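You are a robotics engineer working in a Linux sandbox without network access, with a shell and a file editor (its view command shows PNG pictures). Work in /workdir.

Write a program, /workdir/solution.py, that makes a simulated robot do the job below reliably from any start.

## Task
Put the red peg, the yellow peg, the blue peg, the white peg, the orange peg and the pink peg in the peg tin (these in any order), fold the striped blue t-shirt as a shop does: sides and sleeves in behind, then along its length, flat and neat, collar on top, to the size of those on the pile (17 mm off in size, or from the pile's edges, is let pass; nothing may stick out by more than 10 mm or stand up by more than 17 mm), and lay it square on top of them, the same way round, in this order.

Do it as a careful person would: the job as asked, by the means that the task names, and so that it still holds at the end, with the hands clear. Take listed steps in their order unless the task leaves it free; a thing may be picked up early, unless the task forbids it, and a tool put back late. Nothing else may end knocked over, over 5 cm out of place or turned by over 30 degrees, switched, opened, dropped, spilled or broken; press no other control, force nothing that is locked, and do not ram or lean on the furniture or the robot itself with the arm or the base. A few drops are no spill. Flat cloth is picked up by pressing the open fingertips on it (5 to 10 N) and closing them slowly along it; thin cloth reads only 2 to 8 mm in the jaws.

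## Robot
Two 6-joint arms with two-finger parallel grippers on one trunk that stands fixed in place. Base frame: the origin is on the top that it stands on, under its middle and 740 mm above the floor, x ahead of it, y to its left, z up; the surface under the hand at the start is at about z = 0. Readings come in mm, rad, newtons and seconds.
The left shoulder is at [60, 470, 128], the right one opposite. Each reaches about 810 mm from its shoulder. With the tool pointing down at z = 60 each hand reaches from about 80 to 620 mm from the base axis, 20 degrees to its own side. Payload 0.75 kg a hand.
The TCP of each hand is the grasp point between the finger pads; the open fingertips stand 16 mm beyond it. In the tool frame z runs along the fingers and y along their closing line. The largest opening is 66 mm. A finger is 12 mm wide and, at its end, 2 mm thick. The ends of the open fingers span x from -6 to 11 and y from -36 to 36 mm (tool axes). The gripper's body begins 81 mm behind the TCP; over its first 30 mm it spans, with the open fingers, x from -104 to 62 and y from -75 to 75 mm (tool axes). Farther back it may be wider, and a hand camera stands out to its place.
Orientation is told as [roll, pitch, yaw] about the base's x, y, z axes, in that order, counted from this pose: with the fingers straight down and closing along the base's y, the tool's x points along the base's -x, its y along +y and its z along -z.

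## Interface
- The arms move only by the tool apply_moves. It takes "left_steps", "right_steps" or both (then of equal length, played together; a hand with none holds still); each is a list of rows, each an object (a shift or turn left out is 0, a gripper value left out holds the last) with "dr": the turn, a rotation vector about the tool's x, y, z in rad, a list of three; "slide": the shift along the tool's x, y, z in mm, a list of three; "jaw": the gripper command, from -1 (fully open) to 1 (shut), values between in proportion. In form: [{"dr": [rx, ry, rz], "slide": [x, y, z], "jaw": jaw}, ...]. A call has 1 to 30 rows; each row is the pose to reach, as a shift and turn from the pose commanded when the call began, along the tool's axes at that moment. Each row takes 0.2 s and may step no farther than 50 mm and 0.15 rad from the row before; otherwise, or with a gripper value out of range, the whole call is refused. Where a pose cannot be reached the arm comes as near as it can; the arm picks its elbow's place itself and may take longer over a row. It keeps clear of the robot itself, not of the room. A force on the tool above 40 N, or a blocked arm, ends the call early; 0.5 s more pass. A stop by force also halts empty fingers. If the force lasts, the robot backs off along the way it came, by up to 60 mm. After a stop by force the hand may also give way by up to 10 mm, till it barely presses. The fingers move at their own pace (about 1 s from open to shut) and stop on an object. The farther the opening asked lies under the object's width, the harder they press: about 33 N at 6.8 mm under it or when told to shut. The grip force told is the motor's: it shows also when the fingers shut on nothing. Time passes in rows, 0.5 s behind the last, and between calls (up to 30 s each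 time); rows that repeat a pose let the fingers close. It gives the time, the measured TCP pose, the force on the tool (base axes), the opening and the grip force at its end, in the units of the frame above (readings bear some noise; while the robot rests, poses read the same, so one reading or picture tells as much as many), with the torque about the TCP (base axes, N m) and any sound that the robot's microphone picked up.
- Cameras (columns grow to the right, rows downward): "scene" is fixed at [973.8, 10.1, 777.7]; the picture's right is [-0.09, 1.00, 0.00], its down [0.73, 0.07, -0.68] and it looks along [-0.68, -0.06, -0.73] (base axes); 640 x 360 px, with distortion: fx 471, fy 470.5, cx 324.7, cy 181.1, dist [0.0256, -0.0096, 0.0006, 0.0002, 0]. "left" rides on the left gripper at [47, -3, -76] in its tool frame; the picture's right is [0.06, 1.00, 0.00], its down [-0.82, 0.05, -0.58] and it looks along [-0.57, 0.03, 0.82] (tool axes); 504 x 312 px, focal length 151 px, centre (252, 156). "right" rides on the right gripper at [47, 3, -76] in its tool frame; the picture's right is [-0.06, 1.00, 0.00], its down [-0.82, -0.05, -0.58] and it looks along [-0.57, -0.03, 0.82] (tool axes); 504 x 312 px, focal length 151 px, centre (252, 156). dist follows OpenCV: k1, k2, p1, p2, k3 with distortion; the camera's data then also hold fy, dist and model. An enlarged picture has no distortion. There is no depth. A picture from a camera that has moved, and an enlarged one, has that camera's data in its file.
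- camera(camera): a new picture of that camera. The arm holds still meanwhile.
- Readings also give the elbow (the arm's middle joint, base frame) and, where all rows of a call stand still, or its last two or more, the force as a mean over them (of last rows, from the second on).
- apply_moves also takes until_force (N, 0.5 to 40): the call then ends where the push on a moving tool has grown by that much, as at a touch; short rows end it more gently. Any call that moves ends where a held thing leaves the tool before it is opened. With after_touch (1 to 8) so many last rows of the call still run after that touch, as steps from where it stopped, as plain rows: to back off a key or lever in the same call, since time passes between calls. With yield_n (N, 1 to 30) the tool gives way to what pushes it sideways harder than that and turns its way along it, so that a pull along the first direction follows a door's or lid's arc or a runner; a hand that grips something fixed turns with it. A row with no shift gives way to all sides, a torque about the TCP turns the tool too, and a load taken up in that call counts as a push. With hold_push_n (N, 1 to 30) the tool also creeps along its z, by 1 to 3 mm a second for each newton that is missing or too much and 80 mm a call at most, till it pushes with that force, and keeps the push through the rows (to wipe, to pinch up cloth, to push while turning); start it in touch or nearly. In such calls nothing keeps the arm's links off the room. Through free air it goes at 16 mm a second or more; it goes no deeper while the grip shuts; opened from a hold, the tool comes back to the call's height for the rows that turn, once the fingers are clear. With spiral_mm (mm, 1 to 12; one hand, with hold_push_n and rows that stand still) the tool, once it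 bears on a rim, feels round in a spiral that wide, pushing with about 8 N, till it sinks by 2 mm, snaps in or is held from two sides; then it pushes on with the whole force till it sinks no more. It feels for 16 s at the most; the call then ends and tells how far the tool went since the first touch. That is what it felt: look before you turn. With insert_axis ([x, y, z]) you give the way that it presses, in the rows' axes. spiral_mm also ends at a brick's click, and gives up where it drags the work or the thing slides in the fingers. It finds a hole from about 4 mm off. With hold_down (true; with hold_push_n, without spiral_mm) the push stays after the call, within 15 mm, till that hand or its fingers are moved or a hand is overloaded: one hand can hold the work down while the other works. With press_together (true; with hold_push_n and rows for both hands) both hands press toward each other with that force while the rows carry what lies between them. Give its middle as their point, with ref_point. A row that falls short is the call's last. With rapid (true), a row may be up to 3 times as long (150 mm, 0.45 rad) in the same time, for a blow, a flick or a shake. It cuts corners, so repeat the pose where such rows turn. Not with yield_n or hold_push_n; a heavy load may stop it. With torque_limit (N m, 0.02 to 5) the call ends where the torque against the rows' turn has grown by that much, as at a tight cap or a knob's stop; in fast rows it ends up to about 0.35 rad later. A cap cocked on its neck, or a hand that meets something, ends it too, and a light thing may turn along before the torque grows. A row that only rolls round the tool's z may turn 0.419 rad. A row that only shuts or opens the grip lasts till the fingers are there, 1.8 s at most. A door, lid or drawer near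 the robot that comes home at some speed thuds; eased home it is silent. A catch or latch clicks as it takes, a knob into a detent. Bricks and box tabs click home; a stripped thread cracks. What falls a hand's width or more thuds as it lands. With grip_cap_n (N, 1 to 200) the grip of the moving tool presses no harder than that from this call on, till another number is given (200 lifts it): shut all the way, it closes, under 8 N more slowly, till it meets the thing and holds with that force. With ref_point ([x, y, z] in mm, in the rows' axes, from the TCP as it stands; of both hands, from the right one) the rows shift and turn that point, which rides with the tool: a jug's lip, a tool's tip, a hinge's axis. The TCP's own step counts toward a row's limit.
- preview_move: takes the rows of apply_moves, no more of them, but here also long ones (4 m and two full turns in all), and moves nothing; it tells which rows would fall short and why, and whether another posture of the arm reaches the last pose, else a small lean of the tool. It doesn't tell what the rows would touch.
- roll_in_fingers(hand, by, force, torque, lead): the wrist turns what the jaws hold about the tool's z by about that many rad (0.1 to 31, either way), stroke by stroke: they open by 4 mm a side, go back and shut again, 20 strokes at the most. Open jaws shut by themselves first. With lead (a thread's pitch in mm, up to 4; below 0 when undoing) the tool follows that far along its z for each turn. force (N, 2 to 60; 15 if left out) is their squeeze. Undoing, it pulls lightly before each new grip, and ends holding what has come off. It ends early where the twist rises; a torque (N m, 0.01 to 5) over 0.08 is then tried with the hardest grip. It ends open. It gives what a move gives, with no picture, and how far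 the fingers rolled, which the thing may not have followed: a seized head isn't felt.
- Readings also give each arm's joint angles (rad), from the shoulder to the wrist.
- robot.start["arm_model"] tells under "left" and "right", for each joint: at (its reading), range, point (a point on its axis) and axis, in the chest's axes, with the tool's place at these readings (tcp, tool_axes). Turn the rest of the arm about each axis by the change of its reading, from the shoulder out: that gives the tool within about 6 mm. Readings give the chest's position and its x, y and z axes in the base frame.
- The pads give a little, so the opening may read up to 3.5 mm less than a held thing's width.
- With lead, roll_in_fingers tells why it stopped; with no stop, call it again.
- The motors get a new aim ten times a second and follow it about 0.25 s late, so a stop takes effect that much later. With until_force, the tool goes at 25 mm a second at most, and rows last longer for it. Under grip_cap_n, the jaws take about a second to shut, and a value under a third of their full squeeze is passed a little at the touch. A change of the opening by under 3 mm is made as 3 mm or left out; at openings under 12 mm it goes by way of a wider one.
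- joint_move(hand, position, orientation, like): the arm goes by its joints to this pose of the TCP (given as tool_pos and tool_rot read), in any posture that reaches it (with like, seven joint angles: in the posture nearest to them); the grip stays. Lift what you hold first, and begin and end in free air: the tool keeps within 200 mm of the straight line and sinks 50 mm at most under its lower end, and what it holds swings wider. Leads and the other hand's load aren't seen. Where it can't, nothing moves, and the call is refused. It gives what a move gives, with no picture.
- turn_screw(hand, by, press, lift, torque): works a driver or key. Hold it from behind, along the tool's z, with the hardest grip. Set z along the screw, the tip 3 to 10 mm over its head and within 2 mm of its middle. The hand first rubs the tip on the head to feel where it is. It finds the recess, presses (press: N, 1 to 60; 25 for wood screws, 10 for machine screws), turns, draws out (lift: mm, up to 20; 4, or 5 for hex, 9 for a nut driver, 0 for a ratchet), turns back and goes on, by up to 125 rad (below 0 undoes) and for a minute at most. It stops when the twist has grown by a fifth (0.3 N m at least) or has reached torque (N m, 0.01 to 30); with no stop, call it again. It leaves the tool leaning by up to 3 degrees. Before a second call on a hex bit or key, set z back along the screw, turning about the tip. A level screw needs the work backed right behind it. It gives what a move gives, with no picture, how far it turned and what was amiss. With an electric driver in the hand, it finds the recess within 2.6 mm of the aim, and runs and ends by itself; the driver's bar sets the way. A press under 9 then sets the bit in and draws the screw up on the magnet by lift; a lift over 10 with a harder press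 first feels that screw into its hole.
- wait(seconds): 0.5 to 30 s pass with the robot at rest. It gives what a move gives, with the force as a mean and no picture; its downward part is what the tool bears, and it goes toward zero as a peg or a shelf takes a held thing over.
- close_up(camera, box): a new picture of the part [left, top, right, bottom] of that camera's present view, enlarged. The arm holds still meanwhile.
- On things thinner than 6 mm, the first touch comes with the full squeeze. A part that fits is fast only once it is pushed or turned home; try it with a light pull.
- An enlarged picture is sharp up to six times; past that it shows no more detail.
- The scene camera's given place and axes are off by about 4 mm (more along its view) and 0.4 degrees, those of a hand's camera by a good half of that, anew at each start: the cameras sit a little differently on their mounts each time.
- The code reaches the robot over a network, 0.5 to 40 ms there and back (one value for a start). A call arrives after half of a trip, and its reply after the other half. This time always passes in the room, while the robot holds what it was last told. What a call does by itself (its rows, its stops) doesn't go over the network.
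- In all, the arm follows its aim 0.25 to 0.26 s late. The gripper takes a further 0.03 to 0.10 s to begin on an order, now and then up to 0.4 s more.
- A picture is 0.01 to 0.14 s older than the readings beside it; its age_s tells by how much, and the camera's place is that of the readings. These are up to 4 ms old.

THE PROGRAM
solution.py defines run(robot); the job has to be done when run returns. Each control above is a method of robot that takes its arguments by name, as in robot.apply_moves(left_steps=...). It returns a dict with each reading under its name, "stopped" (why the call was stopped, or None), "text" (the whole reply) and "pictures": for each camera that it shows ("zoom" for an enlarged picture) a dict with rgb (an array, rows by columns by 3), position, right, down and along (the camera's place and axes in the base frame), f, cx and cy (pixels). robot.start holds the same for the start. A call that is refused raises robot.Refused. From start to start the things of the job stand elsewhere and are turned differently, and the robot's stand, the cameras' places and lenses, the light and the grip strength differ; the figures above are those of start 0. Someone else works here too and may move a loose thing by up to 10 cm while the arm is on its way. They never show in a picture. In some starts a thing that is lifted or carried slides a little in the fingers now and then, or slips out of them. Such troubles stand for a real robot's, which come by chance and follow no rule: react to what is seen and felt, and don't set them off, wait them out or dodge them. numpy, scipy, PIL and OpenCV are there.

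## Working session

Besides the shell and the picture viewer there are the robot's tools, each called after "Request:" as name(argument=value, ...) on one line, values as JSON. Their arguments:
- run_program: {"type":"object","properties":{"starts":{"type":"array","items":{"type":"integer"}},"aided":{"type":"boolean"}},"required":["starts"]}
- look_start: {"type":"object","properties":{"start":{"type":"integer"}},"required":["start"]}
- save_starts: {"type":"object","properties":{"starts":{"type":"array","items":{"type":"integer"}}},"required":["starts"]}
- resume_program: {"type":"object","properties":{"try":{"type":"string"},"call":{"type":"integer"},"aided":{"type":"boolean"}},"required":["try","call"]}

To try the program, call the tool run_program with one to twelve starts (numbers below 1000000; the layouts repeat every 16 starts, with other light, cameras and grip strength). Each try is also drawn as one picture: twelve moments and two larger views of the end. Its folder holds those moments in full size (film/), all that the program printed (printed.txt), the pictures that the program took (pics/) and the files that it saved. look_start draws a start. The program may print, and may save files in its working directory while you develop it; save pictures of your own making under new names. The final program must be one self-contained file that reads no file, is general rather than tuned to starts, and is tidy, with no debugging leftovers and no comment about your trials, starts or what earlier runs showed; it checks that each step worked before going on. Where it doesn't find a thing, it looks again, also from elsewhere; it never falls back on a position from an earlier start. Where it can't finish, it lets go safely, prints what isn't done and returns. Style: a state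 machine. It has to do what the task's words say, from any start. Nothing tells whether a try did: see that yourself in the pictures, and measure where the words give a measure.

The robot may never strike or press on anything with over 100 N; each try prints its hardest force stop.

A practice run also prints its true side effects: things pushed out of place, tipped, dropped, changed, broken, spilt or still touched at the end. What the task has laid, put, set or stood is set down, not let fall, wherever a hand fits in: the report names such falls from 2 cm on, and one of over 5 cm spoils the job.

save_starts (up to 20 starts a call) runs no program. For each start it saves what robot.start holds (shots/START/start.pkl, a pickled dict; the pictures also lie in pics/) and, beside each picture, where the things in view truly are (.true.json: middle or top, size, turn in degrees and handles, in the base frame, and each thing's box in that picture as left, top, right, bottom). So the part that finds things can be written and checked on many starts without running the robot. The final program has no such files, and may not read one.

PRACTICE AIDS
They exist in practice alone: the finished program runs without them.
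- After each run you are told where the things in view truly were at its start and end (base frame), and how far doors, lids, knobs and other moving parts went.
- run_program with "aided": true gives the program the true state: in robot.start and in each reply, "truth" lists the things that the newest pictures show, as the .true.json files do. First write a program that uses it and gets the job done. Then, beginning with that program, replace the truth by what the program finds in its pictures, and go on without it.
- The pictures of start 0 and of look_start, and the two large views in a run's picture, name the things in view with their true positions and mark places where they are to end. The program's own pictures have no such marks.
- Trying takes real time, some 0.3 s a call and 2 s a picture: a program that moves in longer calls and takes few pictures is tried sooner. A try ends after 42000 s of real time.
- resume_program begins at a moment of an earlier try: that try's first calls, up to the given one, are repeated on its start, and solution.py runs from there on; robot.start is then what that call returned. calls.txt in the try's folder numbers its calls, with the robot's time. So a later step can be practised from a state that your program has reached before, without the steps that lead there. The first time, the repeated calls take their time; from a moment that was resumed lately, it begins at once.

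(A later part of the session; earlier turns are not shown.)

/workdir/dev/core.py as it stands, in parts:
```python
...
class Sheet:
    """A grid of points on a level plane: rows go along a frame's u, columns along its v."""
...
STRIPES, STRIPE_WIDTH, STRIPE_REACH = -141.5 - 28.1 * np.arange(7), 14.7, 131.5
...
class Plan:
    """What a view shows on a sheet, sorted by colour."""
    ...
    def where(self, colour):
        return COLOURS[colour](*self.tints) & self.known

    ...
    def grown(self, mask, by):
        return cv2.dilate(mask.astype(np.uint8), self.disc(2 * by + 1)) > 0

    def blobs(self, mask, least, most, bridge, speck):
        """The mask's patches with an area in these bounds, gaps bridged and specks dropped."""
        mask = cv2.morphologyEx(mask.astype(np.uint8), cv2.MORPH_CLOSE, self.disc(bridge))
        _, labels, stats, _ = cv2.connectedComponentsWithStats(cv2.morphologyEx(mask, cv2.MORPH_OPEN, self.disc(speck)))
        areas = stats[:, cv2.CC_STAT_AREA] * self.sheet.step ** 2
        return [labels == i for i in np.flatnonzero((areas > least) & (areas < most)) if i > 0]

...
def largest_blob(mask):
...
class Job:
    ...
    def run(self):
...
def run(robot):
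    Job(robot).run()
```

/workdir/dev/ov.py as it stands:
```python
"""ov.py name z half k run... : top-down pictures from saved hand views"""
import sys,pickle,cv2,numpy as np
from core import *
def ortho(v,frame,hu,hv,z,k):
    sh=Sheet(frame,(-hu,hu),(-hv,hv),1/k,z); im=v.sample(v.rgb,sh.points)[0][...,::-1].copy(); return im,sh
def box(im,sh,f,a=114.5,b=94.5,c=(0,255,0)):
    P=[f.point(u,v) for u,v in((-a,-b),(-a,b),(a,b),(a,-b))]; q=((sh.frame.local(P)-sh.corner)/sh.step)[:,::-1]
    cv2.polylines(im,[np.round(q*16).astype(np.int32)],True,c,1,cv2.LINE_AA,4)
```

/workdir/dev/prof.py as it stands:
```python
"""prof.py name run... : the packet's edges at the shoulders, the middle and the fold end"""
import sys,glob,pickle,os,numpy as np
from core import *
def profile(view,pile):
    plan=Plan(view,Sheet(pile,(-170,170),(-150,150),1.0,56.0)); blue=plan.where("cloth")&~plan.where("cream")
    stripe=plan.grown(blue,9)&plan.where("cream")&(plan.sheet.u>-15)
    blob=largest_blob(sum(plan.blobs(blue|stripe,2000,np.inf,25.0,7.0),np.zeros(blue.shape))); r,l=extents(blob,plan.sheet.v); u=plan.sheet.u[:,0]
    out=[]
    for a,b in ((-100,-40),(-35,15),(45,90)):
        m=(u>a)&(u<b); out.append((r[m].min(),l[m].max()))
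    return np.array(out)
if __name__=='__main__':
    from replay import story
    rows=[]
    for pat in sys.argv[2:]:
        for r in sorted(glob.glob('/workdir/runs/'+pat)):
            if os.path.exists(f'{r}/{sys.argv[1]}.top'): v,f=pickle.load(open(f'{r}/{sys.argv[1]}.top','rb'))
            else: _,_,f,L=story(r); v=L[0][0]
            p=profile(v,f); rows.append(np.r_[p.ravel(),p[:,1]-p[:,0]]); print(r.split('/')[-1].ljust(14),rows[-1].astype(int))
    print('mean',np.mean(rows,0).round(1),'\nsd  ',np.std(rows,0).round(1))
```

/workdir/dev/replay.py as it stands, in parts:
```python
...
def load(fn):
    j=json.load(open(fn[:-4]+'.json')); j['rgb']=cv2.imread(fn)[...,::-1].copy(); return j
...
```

```bash
cd /workdir/dev; set -f; python3 replay.py '036_*'; python3 prof.py x '036_*'; python3 slant.py '036_*'; cmp ../solution.py sol_036.py && echo same
```

```text
3008 strip 416.5 175.0 over [-2.5 -4.5  1.5  0.5]
3009 strip 423.0 171.0 over [ 0.5 -3.5 -0.5 -4.5]
3010 strip 421.0 171.0 over [ 4.5 -5.5  1.5 -5.5]
3011 strip 423.5 174.0 over [-3.5  1.5 -4.5 -1.5]
3012 strip 414.5 172.0 over [-4.5 -0.5 -6.5 -2.5]
3013 strip 420.0 174.0 over [ 2.5 -5.5 -5.5 -2.5]
3014 strip 423.0 174.0 over [-0.5  0.5 -1.5 -7.5]
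3015 strip 423.0 172.0 over [12.5 -7.5  9.5 -4.5]
3020 strip 423.5 176.0 over [ 2.5  1.5 -0.5 10.5]
3021 strip 423.0 175.0 over [ 5.5 -7.5  4.5 -9.5]
3022 strip 419.0 171.0 over [ 1.5 -0.5 -3.5 -5.5]
3023 strip 425.0 172.0 over [-3.5  0.5 -7.5 13.5]
036_start3008  [-94  95 -96  93 -96  92 189 189 188]
036_start3009  [-86  90 -95  89 -94  89 176 184 183]
036_start3010  [-96  89 -94  89 -91  88 185 183 179]
036_start3011  [-90  89 -91  88 -89  92 179 179 181]
036_start3012  [-86  92 -86  92 -88  87 178 178 175]
036_start3013  [-86  92 -88  92 -89  90 178 180 179]
036_start3014  [-93  84 -90  89 -89  87 177 179 176]
036_start3015  [-104   90 -100   89  -92   89  194  189  181]
036_start3020  [-84 105 -90  99 -94  92 189 189 186]
036_start3021  [ -98   80 -100   88  -99   86  178  188  185]
036_start3022  [-91  86 -89  88 -88  88 177 177 176]
036_start3023  [-86 108 -87 105 -87  98 194 192 185]
mean [-91.2  91.7 -92.2  91.8 -91.3  89.8 182.8 183.9 181.2] 
sd   [5.8 7.7 4.6 5.  3.6 3.2 6.6 5.1 4.1]
036_start3008     3.2    0.6   -2.7   99.3 
036_start3009    -0.7   -0.1    0.6   98.3 
036_start3010    -0.2   -0.7   -0.5  100.3 
036_start3011     1.1   -1.0   -2.0  103.6 
036_start3012     3.9    2.2   -1.6  102.3 
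036_start3013     3.9    1.1   -2.7   96.2 
036_start3014     0.5   -1.4   -2.0  100.7 
036_start3015    -5.4   -2.1    3.3  101.2 
036_start3020     5.3    0.8   -4.6  106.1 
036_start3021    -1.2   -1.1    0.1  101.1 
036_start3022     1.3   -2.9   -4.1  101.1 
036_start3023     2.8    1.7   -1.1  102.8 
mean           [  1.2  -0.2  -1.5 101.1] [2.8 1.5 2.1 2.4]
same
```

View /workdir/dev/m.png

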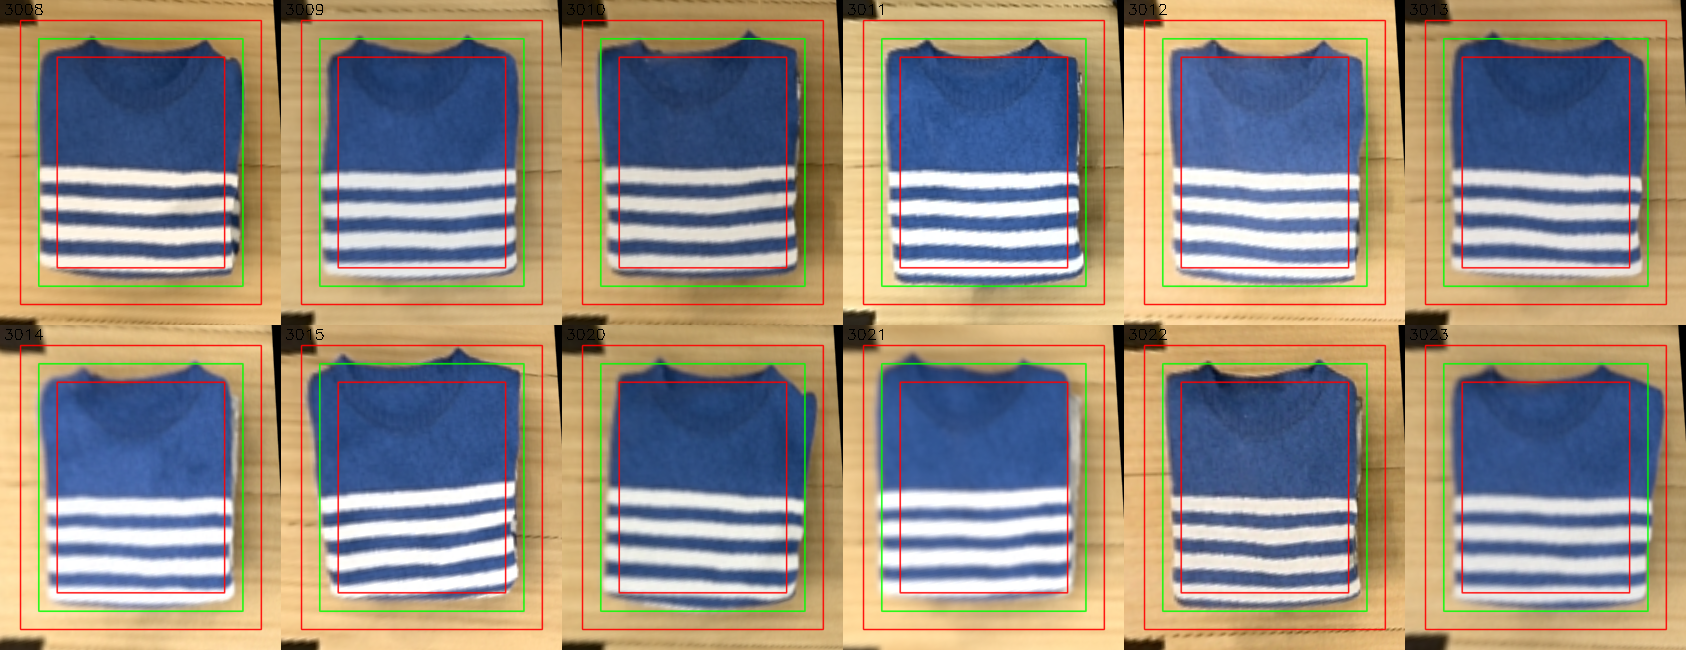

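View /workdir/dev/m1.png

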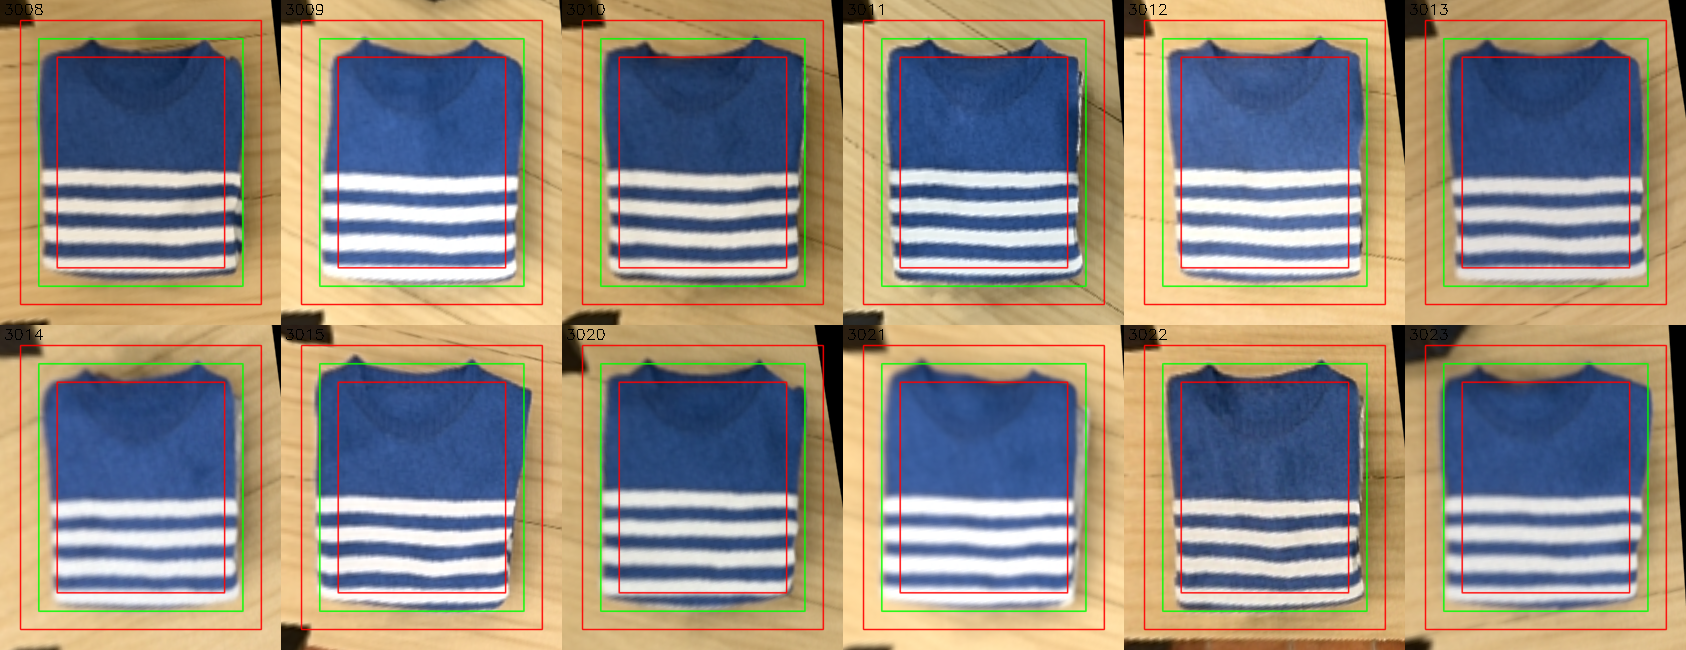

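```bash
cd /workdir/dev; cat replay.py; cat prof.py; ls ../runs/036_start3020 ../runs/036_start3020/film; ls ../runs/036_start3020/pics | tail -20; grep -n "def measure_packet" -A32 parts/*.py
```

```text
"""replay.py run... : views of an unaided run, calibrated again from its saved pictures"""
import sys,glob,json,pickle,os,cv2,numpy as np
from core import *
import core
S0=pickle.load(open('/workdir/shots/0/start.pkl','rb'))
class R0: start=S0
MOUNT={}
for s in SHOULDERS:
    r=Rig(R0).read(s); v=View(S0['pictures'][s]); MOUNT[s]=(r.R.T@(v.position-r.p),r.R.T@v.axes)
def load(fn):
    j=json.load(open(fn[:-4]+'.json')); j['rgb']=cv2.imread(fn)[...,::-1].copy(); return j
def views(run):
    fn=run+'/replay.pkl'
    if os.path.exists(fn): return pickle.load(open(fn,'rb'))
    pics=sorted(glob.glob(run+'/pics/*.png'))[3:]; rig=Rig(R0); out=[]
    shirt=locate_open_shirt(View(load(pics[0]))); pat=shirt_pattern(shirt); S=[]; items=[]
    for p in pics:
        s=p.split('_')[-1][:-4]; v=View(load(p),past_fingers(66) if s in MOUNT else None); read=None
        if s in MOUNT: R=v.axes@MOUNT[s][1].T; read=Pose(v.position-R@MOUNT[s][0],R)
        items.append((os.path.basename(p)[:-4],s,read,v))
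    for n,s,read,v in items[1:]:
        if s not in MOUNT: break
        fit=register(v,*pat)
        if fit is not None and fit[2]<.3: S.append(Sighting(s,read,v,fit[0],fit[1]))
    shirt,m=calibrate(rig,S,shirt)
    out=[(n,s,rig.arms[s].camera(read,v) if read else v) for n,s,read,v in items]
    pickle.dump((shirt,out),open(fn,'wb')); return shirt,out
def story(run):
    """the two strip views, the last bare pile, the packet just laid and at the end"""
    shirt,V=views(run); i=max(k for k in range(len(V)-1) if V[k][1]=='left' and V[k+1][1]=='right' and int(V[k+1][0][:3])==int(V[k][0][:3])+1)
    strip=measure_strip([V[i][2],V[i+1][2]],Frame((545,V[i][2].position[1]*.5+V[i+1][2].position[1]*.5),-1)); pile=None; loaded=[]
    for n,s,v in V[i+2:]:
        if s!='left': continue
        t=v.position+v.axes@np.array([0,-.55,1.])*(40-v.position[2])/(v.axes@np.array([0,-.55,1.]))[2]
        lp=find_loaded_pile(Plan(v,around(t,300,2.,54.)),0.) if pile else None
        if lp is not None and (loaded or np.linalg.norm(lp.origin-pile.origin)<40) and Plan(v,Sheet(lp,(-70,-30),(-50,50),2.,54.)).where('cloth').mean()>.6: loaded.append((v,lp))
        elif not loaded: pile=find_pile(Plan(v,around(t,300,2.,33.)),pile.yaw if pile else 0.) or pile
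    return (V[i][2],V[i+1][2]),strip,pile,loaded
if __name__=='__main__':
    from ov import *
    from multiprocessing import Pool
    runs=[r for pat in sys.argv[1:] for r in sorted(glob.glob('/workdir/runs/'+pat))]; ims=[]; ims2=[]; ims3=[]
    for r,(sv,strip,pile,loaded) in zip(runs,Pool(4).map(story,runs)):
        name=r.split('start')[1]; print(name,'strip',strip.length,strip.width,'over',measure_packet(loaded[0][0],pile) if loaded else None)
        for (v,f),L in (((loaded[0][0],pile),ims),(loaded[-1],ims2)):
            im,sh=ortho(v,f,150,130,55,1.08); box(im,sh,f); box(im,sh,f,131.5,111.5,(0,0,255)); box(im,sh,f,97.5,77.5,(0,0,255)); cv2.putText(im,name,(3,14),0,.5,(0,0,0)); L.append(im)
        sh=Sheet(strip.frame,(-480,30),(-135,135),1.,9.); im=np.ascontiguousarray(overhead(sv,sh,lambda a:a)[0][...,::-1]); cv2.putText(im,name,(3,14),0,.5,(0,0,0))
        for c in (45,225): cv2.line(im,(c,0),(c,600),(0,255,0))
        ims3.append(im)
    for L,fn in ((ims,'m.png'),(ims2,'m1.png'),(ims3,'m0.png')):
        c=min(6,len(L))
        while len(L)%c: L.append(L[0]*0)
        cv2.imwrite(fn,np.vstack([np.hstack(L[i:i+c]) for i in range(0,len(L),c)]))
"""prof.py name run... : the packet's edges at the shoulders, the middle and the fold end"""
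import sys,glob,pickle,os,numpy as np
from core import *
def profile(view,pile):
    plan=Plan(view,Sheet(pile,(-170,170),(-150,150),1.0,56.0)); blue=plan.where("cloth")&~plan.where("cream")
    stripe=plan.grown(blue,9)&plan.where("cream")&(plan.sheet.u>-15)
    blob=largest_blob(sum(plan.blobs(blue|stripe,2000,np.inf,25.0,7.0),np.zeros(blue.shape))); r,l=extents(blob,plan.sheet.v); u=plan.sheet.u[:,0]
    out=[]
    for a,b in ((-100,-40),(-35,15),(45,90)):
        m=(u>a)&(u<b); out.append((r[m].min(),l[m].max()))
    return np.array(out)
if __name__=='__main__':
    from replay import story
    rows=[]
    for pat in sys.argv[2:]:
        for r in sorted(glob.glob('/workdir/runs/'+pat)):
            if os.path.exists(f'{r}/{sys.argv[1]}.top'): v,f=pickle.load(open(f'{r}/{sys.argv[1]}.top','rb'))
            else: _,_,f,L=story(r); v=L[0][0]
            p=profile(v,f); rows.append(np.r_[p.ravel(),p[:,1]-p[:,0]]); print(r.split('/')[-1].ljust(14),rows[-1].astype(int))
    print('mean',np.mean(rows,0).round(1),'\nsd  ',np.std(rows,0).round(1))
../runs/036_start3020:
calls.txt
film
film.png
pics
printed.txt
replay.pkl
solution.py

../runs/036_start3020/film:
00_0s.png
01_21s.png
02_34s.png
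03_54s.png
04_71s.png
05_89s.png
06_112s.png
07_136s.png
08_169s.png
09_215s.png
10_254s.png
11_314s.png
184_left.json
184_left.png
185_right.json
185_right.png
187_left.json
187_left.png
189_left.json
189_left.png
195_left.json
195_left.png
200_left.json
200_left.png
222_left.json
222_left.png
225_left.json
225_left.png
229_left.json
229_left.png
235_left.json
235_left.png
parts/60_strip.py:58:def measure_packet(view, pile):
parts/60_strip.py-59-    """How far the folded shirt reaches beyond the pile's edges: at the collar, the fold, the right and the left."""
parts/60_strip.py-60-    plan = Plan(view, Sheet(pile, (-170, 170), (-150, 150), 1.0, 56.0))
parts/60_strip.py-61-    blue = plan.where("cloth") & ~plan.where("cream")
parts/60_strip.py-62-    last_stripe = plan.grown(blue, STRIPE_WIDTH + 4) & plan.where("cream") & (plan.sheet.u > 60)
parts/60_strip.py-63-    blob = largest_blob(sum(plan.blobs(blue | last_stripe, 2000, np.inf, 25.0, 7.0), np.zeros(blue.shape)))
parts/60_strip.py-64-    u, v = plan.sheet.u[blob], plan.sheet.v[blob]
parts/60_strip.py-65-    return np.array([-u.min(), u.max(), -v.min(), v.max()]) - np.repeat([PILE_LENGTH, PILE_WIDTH], 2) / 2
```

View /workdir/runs/036_start3020/film.png

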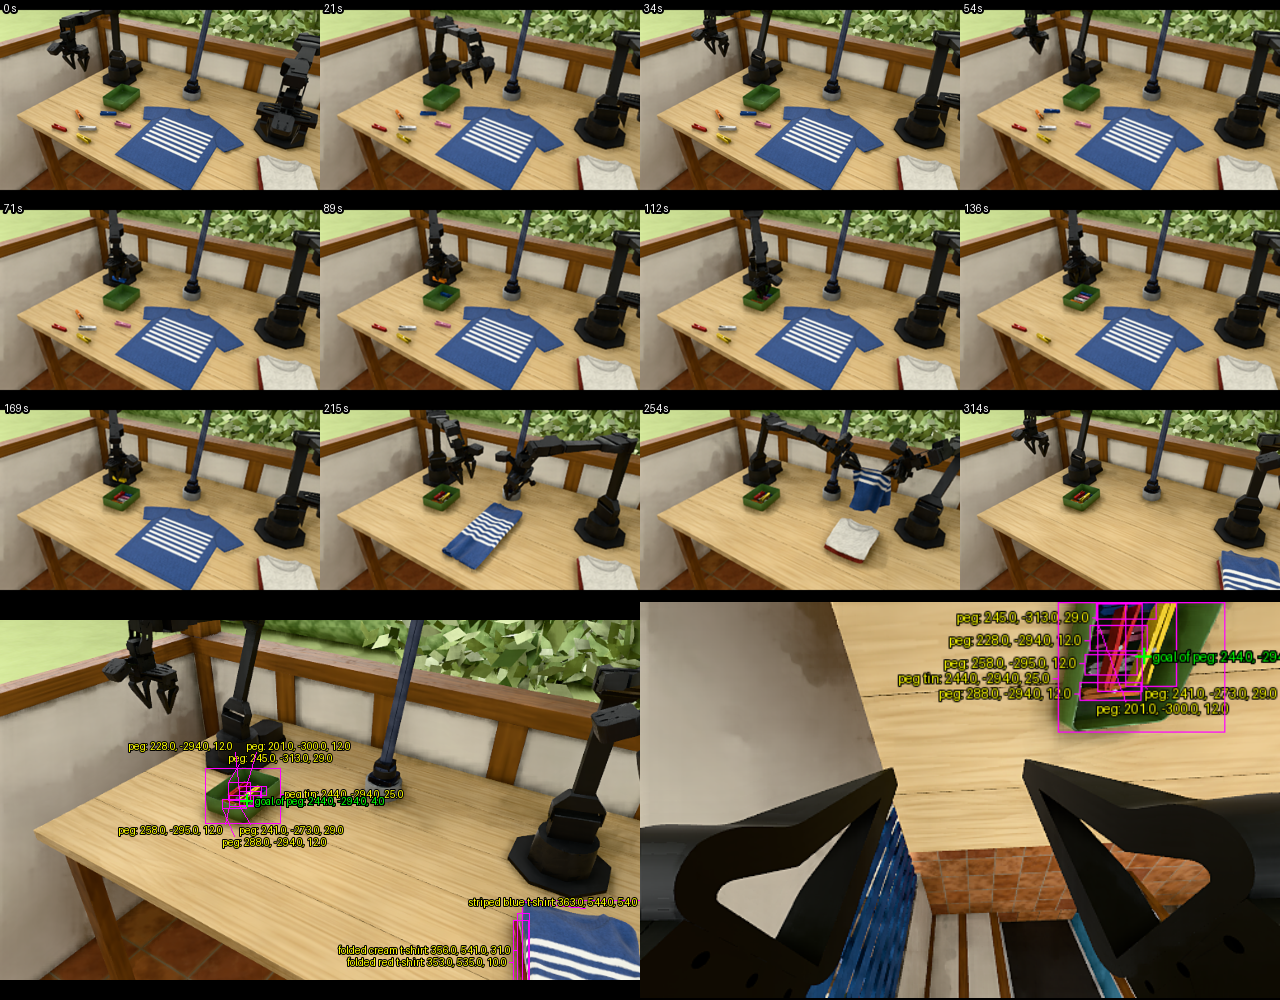

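```bash
cd /workdir/dev; cat > stick.py <<'EOF'
"""stick.py run... : the packet at the end, against the rectangle that fits its own sides best"""
import sys,glob,cv2,numpy as np
from core import *
from replay import story
from ov import *
from multiprocessing import Pool
def outline(view,pile):
    plan=Plan(view,Sheet(pile,(-170,170),(-150,150),1.0,56.0)); blue=plan.where("cloth")&~plan.where("cream")
    stripe=plan.grown(blue,STRIPE_WIDTH+4)&plan.where("cream")&(plan.sheet.u>60)|plan.grown(blue,9)&plan.where("cream")&(plan.sheet.u>-15)
    blob=largest_blob(sum(plan.blobs(blue|stripe,2000,np.inf,25.0,7.0),np.zeros(blue.shape)))
    return np.c_[plan.sheet.u[blob],plan.sheet.v[blob]]
def measure(P):
    (c,s,a)=cv2.minAreaRect(P.astype(np.float32)); a=(a+45)%90-45
    R=np.array([[np.cos(np.radians(a)),np.sin(np.radians(a))],[-np.sin(np.radians(a)),np.cos(np.radians(a))]]); Q=P@R.T
    size=Q.max(0)-Q.min(0)+1; out=[]
    for k in (0,1):
        o=np.round(Q[:,1-k]).astype(int); ks=np.unique(o); ks=ks[(ks>ks.min()+15)&(ks<ks.max()-15)]
        lo=np.median([Q[o==x,k].min() for x in ks]); hi=np.median([Q[o==x,k].max() for x in ks])
        out+=[lo-Q[:,k].min(),Q[:,k].max()-hi]
    return size,a,np.array(out)
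if __name__=='__main__':
    runs=[r for pat in sys.argv[1:] for r in sorted(glob.glob('/workdir/runs/'+pat))]; ims=[]
    for r,(sv,strip,pile,loaded) in zip(runs,Pool(4).map(story,runs)):
        s=''
        for v,f in ((loaded[0][0],pile),loaded[-1]):
            size,a,out=measure(outline(v,f)); s+=f' | size {size[0]:4.0f} x {size[1]:4.0f} turn {a:5.1f} beyond own sides {out.round(0)}'
        print(r.split('start')[1],s)
        if len(runs)<=4:
            im,sh=ortho(loaded[0][0],pile,140,125,55,1.9); box(im,sh,pile); cv2.putText(im,r.split('start')[1],(3,14),0,.5,(0,0,0)); ims.append(im)
    if ims: cv2.imwrite('m2.png',np.hstack(ims))
EOF
set -f; python3 stick.py '036_*'; python3 stick.py '036_start3008' '036_start3015' '036_start3020' '036_start3023' >/dev/null
```

```text
3008  | size  222 x  191 turn  -1.1 beyond own sides [7. 2. 3. 2.] | size  224 x  190 turn   0.0 beyond own sides [9. 2. 2. 1.]
3009  | size  227 x  186 turn  -0.4 beyond own sides [11.  2.  3.  2.] | size  229 x  186 turn  -2.2 beyond own sides [10.  2.  2.  1.]
3010  | size  228 x  186 turn   2.1 beyond own sides [12.  1.  1.  3.] | size  229 x  186 turn   0.0 beyond own sides [12.  1.  1.  3.]
3011  | size  230 x  183 turn   1.4 beyond own sides [11.  2.  3.  3.] | size  228 x  181 turn   0.7 beyond own sides [10.  2.  2.  3.]
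3012  | size  225 x  180 turn  -0.7 beyond own sides [9. 1. 1. 3.] | size  226 x  180 turn   2.1 beyond own sides [9. 2. 1. 4.]
3013  | size  226 x  181 turn  -1.1 beyond own sides [9. 2. 2. 2.] | size  227 x  182 turn   1.6 beyond own sides [9. 2. 3. 2.]
3014  | size  228 x  181 turn   1.7 beyond own sides [9. 3. 1. 4.] | size  227 x  181 turn   2.4 beyond own sides [10.  2.  1.  5.]
3015  | size  234 x  195 turn   0.9 beyond own sides [13.  1.  6.  4.] | size  235 x  198 turn  -2.3 beyond own sides [10.  3.  3.  8.]
3020  | size  236 x  188 turn  -5.7 beyond own sides [13.  3.  2.  2.] | size  234 x  187 turn  -3.1 beyond own sides [12.  3.  2.  2.]
3021  | size  226 x  189 turn  -2.0 beyond own sides [8. 2. 2. 2.] | size  225 x  189 turn  -3.9 beyond own sides [8. 2. 3. 1.]
3022  | size  230 x  179 turn   1.0 beyond own sides [9. 2. 2. 3.] | size  232 x  179 turn   1.9 beyond own sides [9. 2. 1. 2.]
3023  | size  227 x  196 turn   0.0 beyond own sides [10.  2.  1.  8.] | size  231 x  194 turn  -1.0 beyond own sides [13.  3.  3.  5.]
```

View /workdir/dev/m2.png

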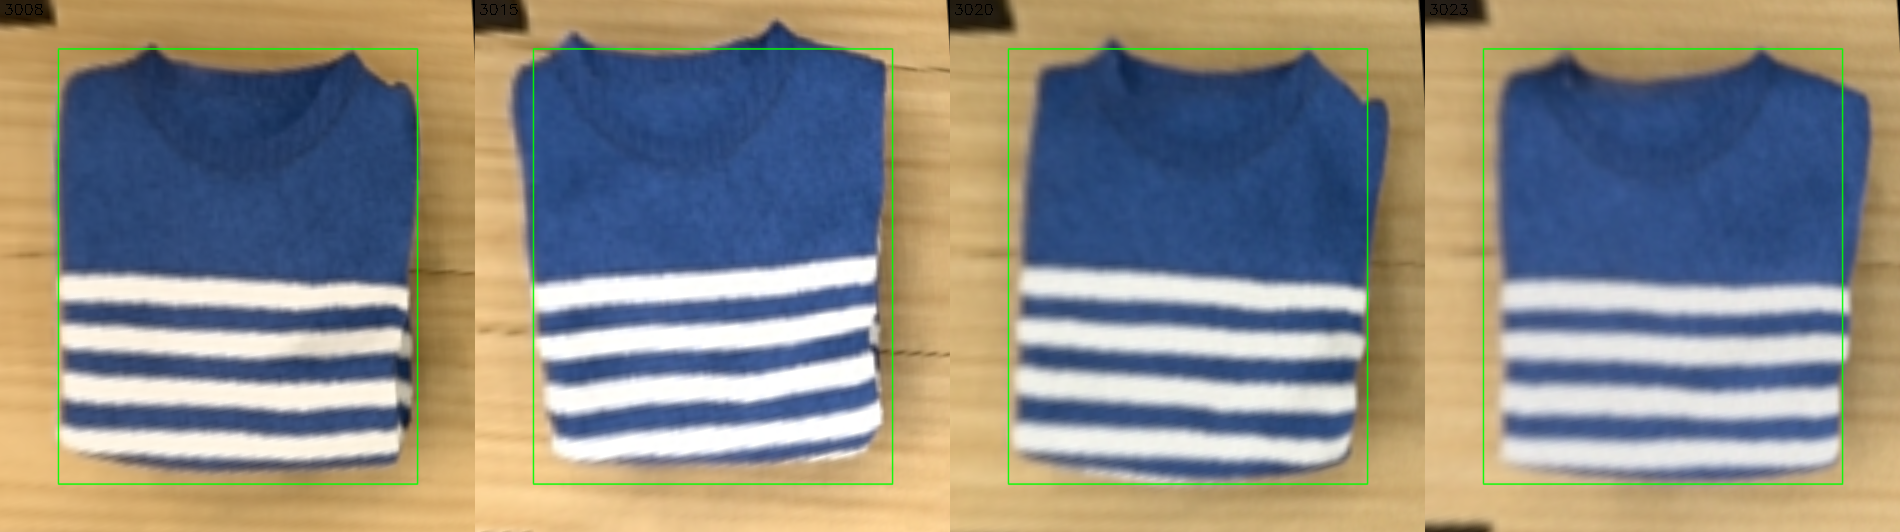

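```bash
cd /workdir/dev; cat spy.py; cat sides.py; for r in $(ls -d ../runs/035_*); do echo $r; grep "R p3" $r/log.txt; done
```

```text
"""the real job, with logging and extra pictures"""
from harness import *
import core,functools
def tap(name,show=repr):
    f=getattr(core,name)
    def g(*a,**k):
        r=f(*a,**k); log('   ',name,show(r)); return r
    setattr(core,name,g)
def after(name,fn):
    f=getattr(core,name)
    def g(*a,**k):
        r=f(*a,**k); fn(*a); return r
    setattr(core,name,g)
def taps():
    for n in ('find_peg','find_tin','find_pile','find_loaded_pile','locate_open_shirt'): tap(n,F)
    tap('held_offset'); tap('measure_packet',str); tap('measure_strip',lambda s:f'{F(s.frame)} {s.length} {s.width}'); tap('calibrate',lambda r:f'{F(r[0])} {np.array(r[1])}')
    tap('plan_strokes',lambda p:[(s.way,round(s.length),round(np.degrees(s.curvature*s.length))) for s in p]); tap('push_pile',F)
    after('come_down',lambda rig,side,*a:state(rig,'    down',[side])); after('pinch',lambda rig,*a:state(rig,'    shut')); after('lay_strip',lambda rig,*a:state(rig,'    laid'))
    after('follow',lambda rig,*a:state(rig,'    foll'))
    core.print=lambda *a:(log('PRINT',*a),print(*a))
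def inspect(job,name,side=False):
    rig,pile=job.rig,job.pile
    rig.travel('left',viewpoint(job.left,pile.point(0,0,60),370,pile.yaw-90))
    pickle.dump((zoomed(rig,'left',pile,150,130,60),pile),open(name+'.top','wb')); snap(rig,pile.point(0,0,50),190,name)
    if side:
        rig.go({'right':[Pose(pile.point(0,-250,150),attitude(pile.yaw+90,50)),Pose(pile.point(0,-250,85),attitude(pile.yaw+90,68))]},pace=45)
        pickle.dump((rig.look('right',(152,70,352,190)),pile),open(name+'.side','wb')); rig.go({'right':[Pose(pile.point(0,-280,170),attitude(pile.yaw+80,40))]},pace=45)
def spied(robot,hooks={}):
    taps(); job=Job(robot); job.rig.cam=robot.start['pictures']['scene']; record(job.rig)
    for name in ('find_shirt','check_tin','find_pegs','pick_peg','stow_peg','flatten_shirt','fold_sides','check_strip','fetch_pile','fold_onto_pile','check_packet','return_pile'):
        def wrap_(name,f):
            @functools.wraps(f)
            def g():
                log(name,job.rig.reply['clock'],f'rt={time.time()-T0:.0f}')
                if name in ('fold_sides','fetch_pile','fold_onto_pile','check_packet','return_pile'):
                    pickle.dump((job.rig.arms,job.rig.cam,{k:v for k,v in vars(job).items() if not callable(v) and k not in('rig','left','right')}),open(f'{name}.pkl','wb'))
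                if name in hooks: hooks[name](job)
                return f()
            return g
        setattr(job,name,wrap_(name,getattr(job,name)))
    return job
def restored(robot,fn,hooks={}):
    job=spied(robot,hooks); job.rig.arms,job.rig.cam,d=pickle.load(open(fn,'rb')); vars(job).update(d); job.right,job.left=job.rig.arms['right'],job.rig.arms['left']; return job
def cloth_job(robot,hooks={}):
    """the job from fold_sides on, with the cached calibration"""
    job=spied(robot,hooks); rig=job.rig; (o,y),vals=pickle.load(open(f'/workdir/dev/cache/{number()%16}.pkl','rb')); job.shirt=Frame(o,y)
    for a,v in zip(rig.arms.values(),vals): a.offsets,a.shift,a.mount=v
    for s in rig.arms: rig.arms[s].goal=rig.pose(s)
    job.park('left','right'); t=things(rig,'scene')['peg tin']; job.tin=Frame(t['centre'],t['yaw']+90); job.done('put the pegs')
    real=job.fold_sides; job.find_shirt=functools.wraps(job.find_shirt)(lambda:real)
    if DRY:
        core.locate_open_shirt=lambda v,m=0:job.shirt; core.measure_strip=lambda v,p:Strip(p,430,176); core.measure_packet=lambda *a:np.zeros(4); job.pile=Frame((390,590),0); job.sight_pile=lambda:None
    return job
def rel(rig,f,tag,c=None,half=200):
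    """the truth of the shirt in a frame, with a scene zoom"""
    v=View(rig.cam); c=f.point(0,0,130) if c is None else c; uv=v.project(c); w=min(half*16/9*v.focal[0]/((c-v.position)@v.axes[:,2]),320); h=w*9/16
    u=np.clip(uv[0],w,640-w); vv=np.clip(uv[1],h,360-h); r=rig.robot.close_up(camera='scene',box=[int(u-w),int(vv-h),int(u+w),int(vv+h)])
    for t in r.get('truth') or []:
        if 'striped' in t['name']:
            L=lambda p:[*np.round(f.local(p)).astype(int).tolist(),int(p[2])]
            log('  R',tag,'top',t['top_z'],'own',[L(p) for p in t['own_corners']],'neck',L(t['neck']),'cor',[L(p)[:2] for p in t['corners']])
"""sides.py name run... : packets from the side, drawn on the pile's middle plane with height lines at 42, 63, 80"""
import sys,pickle,glob,cv2,numpy as np,os
from core import *
ims=[]
for pat in sys.argv[2:]:
  for r in sorted(glob.glob('/workdir/runs/'+pat)):
    fn=f'{r}/{sys.argv[1]}.side'
    if not os.path.exists(fn): continue
    v,f=pickle.load(open(fn,'rb')); k=2.6
    z,u=np.meshgrid(np.arange(110,-20,-1/k),np.arange(-160,160,1/k),indexing='ij'); P=f.origin+u[...,None]*f.u+z[...,None]*UP-40*f.v
    im=v.sample(v.rgb,P)[0][...,::-1].copy()
    for h in (42,63,80): cv2.line(im,(0,int((110-h)*k)),(2000,int((110-h)*k)),(0,255,0),1)
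    cv2.putText(im,r.split('start')[1],(3,14),0,.5,(0,0,255)); ims.append(im)
while len(ims)%2: ims.append(ims[0]*0)
cv2.imwrite('m1.png',np.vstack([np.hstack(ims[i:i+2]) for i in range(0,len(ims),2)]))
../runs/035_start1016
  R p3 top 72.0 own [[-90, -32, 52], [-92, -2, 51], [-42, -4, 51], [-28, 61, 54]] neck [-106, 1, 47] cor [[102, -86], [101, 85], [-101, 81], [-105, -85]]
../runs/035_start1018
  R p3 top 73.0 own [[-94, -21, 54], [-94, 10, 54], [-56, -14, 48], [-37, 64, 61]] neck [-107, -6, 46] cor [[99, 84], [-97, 94], [-106, -91], [99, -87]]
../runs/035_start1019
  R p3 top 75.0 own [[-95, -7, 50], [-93, 3, 50], [-57, 1, 62], [-34, 61, 60]] neck [-103, -15, 44] cor [[100, -78], [94, 92], [-111, 72], [-100, -92]]
../runs/035_start1022
  R p3 top 70.0 own [[-89, -31, 52], [-99, 22, 50], [-44, -19, 48], [-30, 58, 61]] neck [-101, -4, 45] cor [[100, -88], [105, 82], [-97, 84], [-94, -92]]
../runs/035_start2004
  R p3 top 71.0 own [[-94, -47, 52], [-101, 41, 48], [-50, 11, 47], [-36, 60, 55]] neck [-104, 11, 44] cor [[103, -79], [108, 82], [-95, 98], [-103, -81]]
../runs/035_start2008
  R p3 top 73.0 own [[-94, -30, 56], [-95, 11, 52], [-46, 3, 53], [-57, 51, 55]] neck [-105, 1, 44] cor [[98, -82], [98, 89], [-105, 78], [-99, -98]]
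../runs/035_start2009
  R p3 top 71.0 own [[-85, -20, 49], [-100, 24, 47], [-44, 5, 55], [-27, 67, 61]] neck [-101, 4, 47] cor [[107, -80], [105, 90], [-93, 91], [-96, -86]]
../runs/035_start2010
  R p3 top 76.0 own [[-89, -17, 51], [-76, 7, 47], [-45, 3, 59], [-38, 63, 61]] neck [-101, 0, 43] cor [[104, -83], [101, 87], [-97, 84], [-105, -87]]
../runs/035_start2012
  R p3 top 71.0 own [[-86, -31, 51], [-94, 14, 50], [-44, -30, 59], [-29, 45, 57]] neck [-101, -7, 49] cor [[98, -102], [110, 70], [-92, 80], [-99, -94]]
../runs/035_start2013
  R p3 top 71.0 own [[-84, 2, 52], [-90, 13, 54], [-50, -2, 55], [-24, 72, 58]] neck [-103, -6, 47] cor [[100, -88], [105, 85], [-95, 88], [-103, -86]]
../runs/035_start2014
  R p3 top 75.0 own [[-84, -7, 55], [-89, 7, 53], [-40, -3, 49], [-21, 66, 56]] neck [-100, -4, 48] cor [[100, -86], [104, 87], [-98, 76], [-99, -83]]
../runs/035_start2015
  R p3 top 72.0 own [[-85, -18, 49], [-95, 2, 53], [-60, -8, 53], [-35, 71, 56]] neck [-111, 5, 43] cor [[94, -85], [99, 88], [-105, 94], [-116, -75]]
```

```bash
cd /workdir/dev; ls ../runs/035_start2010/pics | tail -12; python3 - <<'EOF'
import json,glob
for fn in sorted(glob.glob('/workdir/shots/12/pics/*scene*.true.json')):
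    for t in json.load(open(fn)) if isinstance(json.load(open(fn)),list) else json.load(open(fn)).get('things',[]):
        if 'shirt' in t['name']: print(t)
EOF
grep -n "def snap" -A14 harness.py; grep -n "p3" ../runs/035_start2010/log.txt; set -f; python3 sides.py p3 '035_*'
```

```text
202_left.json
202_left.png
203_zoom.json
203_zoom.png
204_zoom.json
204_zoom.png
206_zoom.json
206_zoom.png
208_zoom.json
208_zoom.png
209_scene.json
209_scene.png
{'name': 'striped blue t-shirt', 'centre': [334.0, 100.0, 2.0], 'corners': [[565.0, -67.0, 2.0], [566.0, 266.0, 2.0], [219.0, 352.0, 3.0], [219.0, -152.0, 3.0]], 'top_z': 8.0, 'own_corners': [[565.0, -67.0, 2.0], [566.0, 266.0, 2.0], [219.0, 352.0, 3.0], [219.0, -152.0, 3.0]], 'lies_open': 1.0, 'neck': [131.0, 100.0, 2.0], 'box': [260, 175, 479, 337]}
{'name': 'folded cream t-shirt', 'centre': [354.0, 540.0, 31.0], 'size': [189.0, 229.0, 21.0], 'yaw': 106.0, 'tilt': 0, 'foot_top_z': [21.0, 42.0], 'box': [513, 236, 638, 324]}
{'name': 'folded red t-shirt', 'centre': [345.0, 529.0, 10.0], 'size': [189.0, 229.0, 21.0], 'yaw': 104.0, 'tilt': 0, 'foot_top_z': [-2.0, 22.0], 'box': [508, 244, 626, 328]}
14:def snap(rig,c=(340,100,60),half=380,tag=''):
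15-    v=View(rig.cam); uv=v.project(np.array(c,float)); d=(np.array(c)-v.position)@v.axes[:,2]
16-    w=min(half*v.focal[0]/d,320);h=w*9/16
17-    u=np.clip(uv[0],w,640-w); vv=np.clip(uv[1],h,360-h)
18-    r=rig.robot.close_up(camera='scene',box=[int(u-w),int(vv-h),int(u+w),int(vv+h)])
19-    truth(r,tag)
20-def truth(r,tag=''):
21-    for t in r.get('truth') or []:
22-        if 'striped' in t['name']: log('  T',tag,'top',t['top_z'],'open',t['lies_open'],'own',np.array(t['own_corners']).astype(int).tolist(),'neck',t['neck'],'c',t['centre'],'cor',np.array(t['corners'])[:,:2].astype(int).tolist(),{k:v for k,v in t.items() if k not in('name','box','centre','top_z','lies_open','own_corners','neck','corners')} or '')
23-def setup(robot):
24-    rig=Rig(robot); rig.cam=robot.start['pictures']['scene']; fn=f'/workdir/dev/cache/{number()%16}.pkl'
25-    if os.path.exists(fn):
26-        (o,y),vals=pickle.load(open(fn,'rb')); shirt=Frame(o,y)
27-        for a,v in zip(rig.arms.values(),vals): a.offsets,a.shift,a.mount=v
28-    else:
135:  T p3 top 76.0 open 0.26 own [[185, 221, 51], [198, 245, 47], [229, 241, 59], [237, 301, 61]] neck [173.0, 239.0, 43.0] c [280.0, 236.0, 55.0] cor [[377, 153], [376, 323], [178, 323], [168, 152]] 
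137:  R p3 top 76.0 own [[-89, -17, 51], [-76, 7, 47], [-45, 3, 59], [-38, 63, 61]] neck [-101, 0, 43] cor [[104, -83], [101, 87], [-97, 84], [-105, -87]]
```

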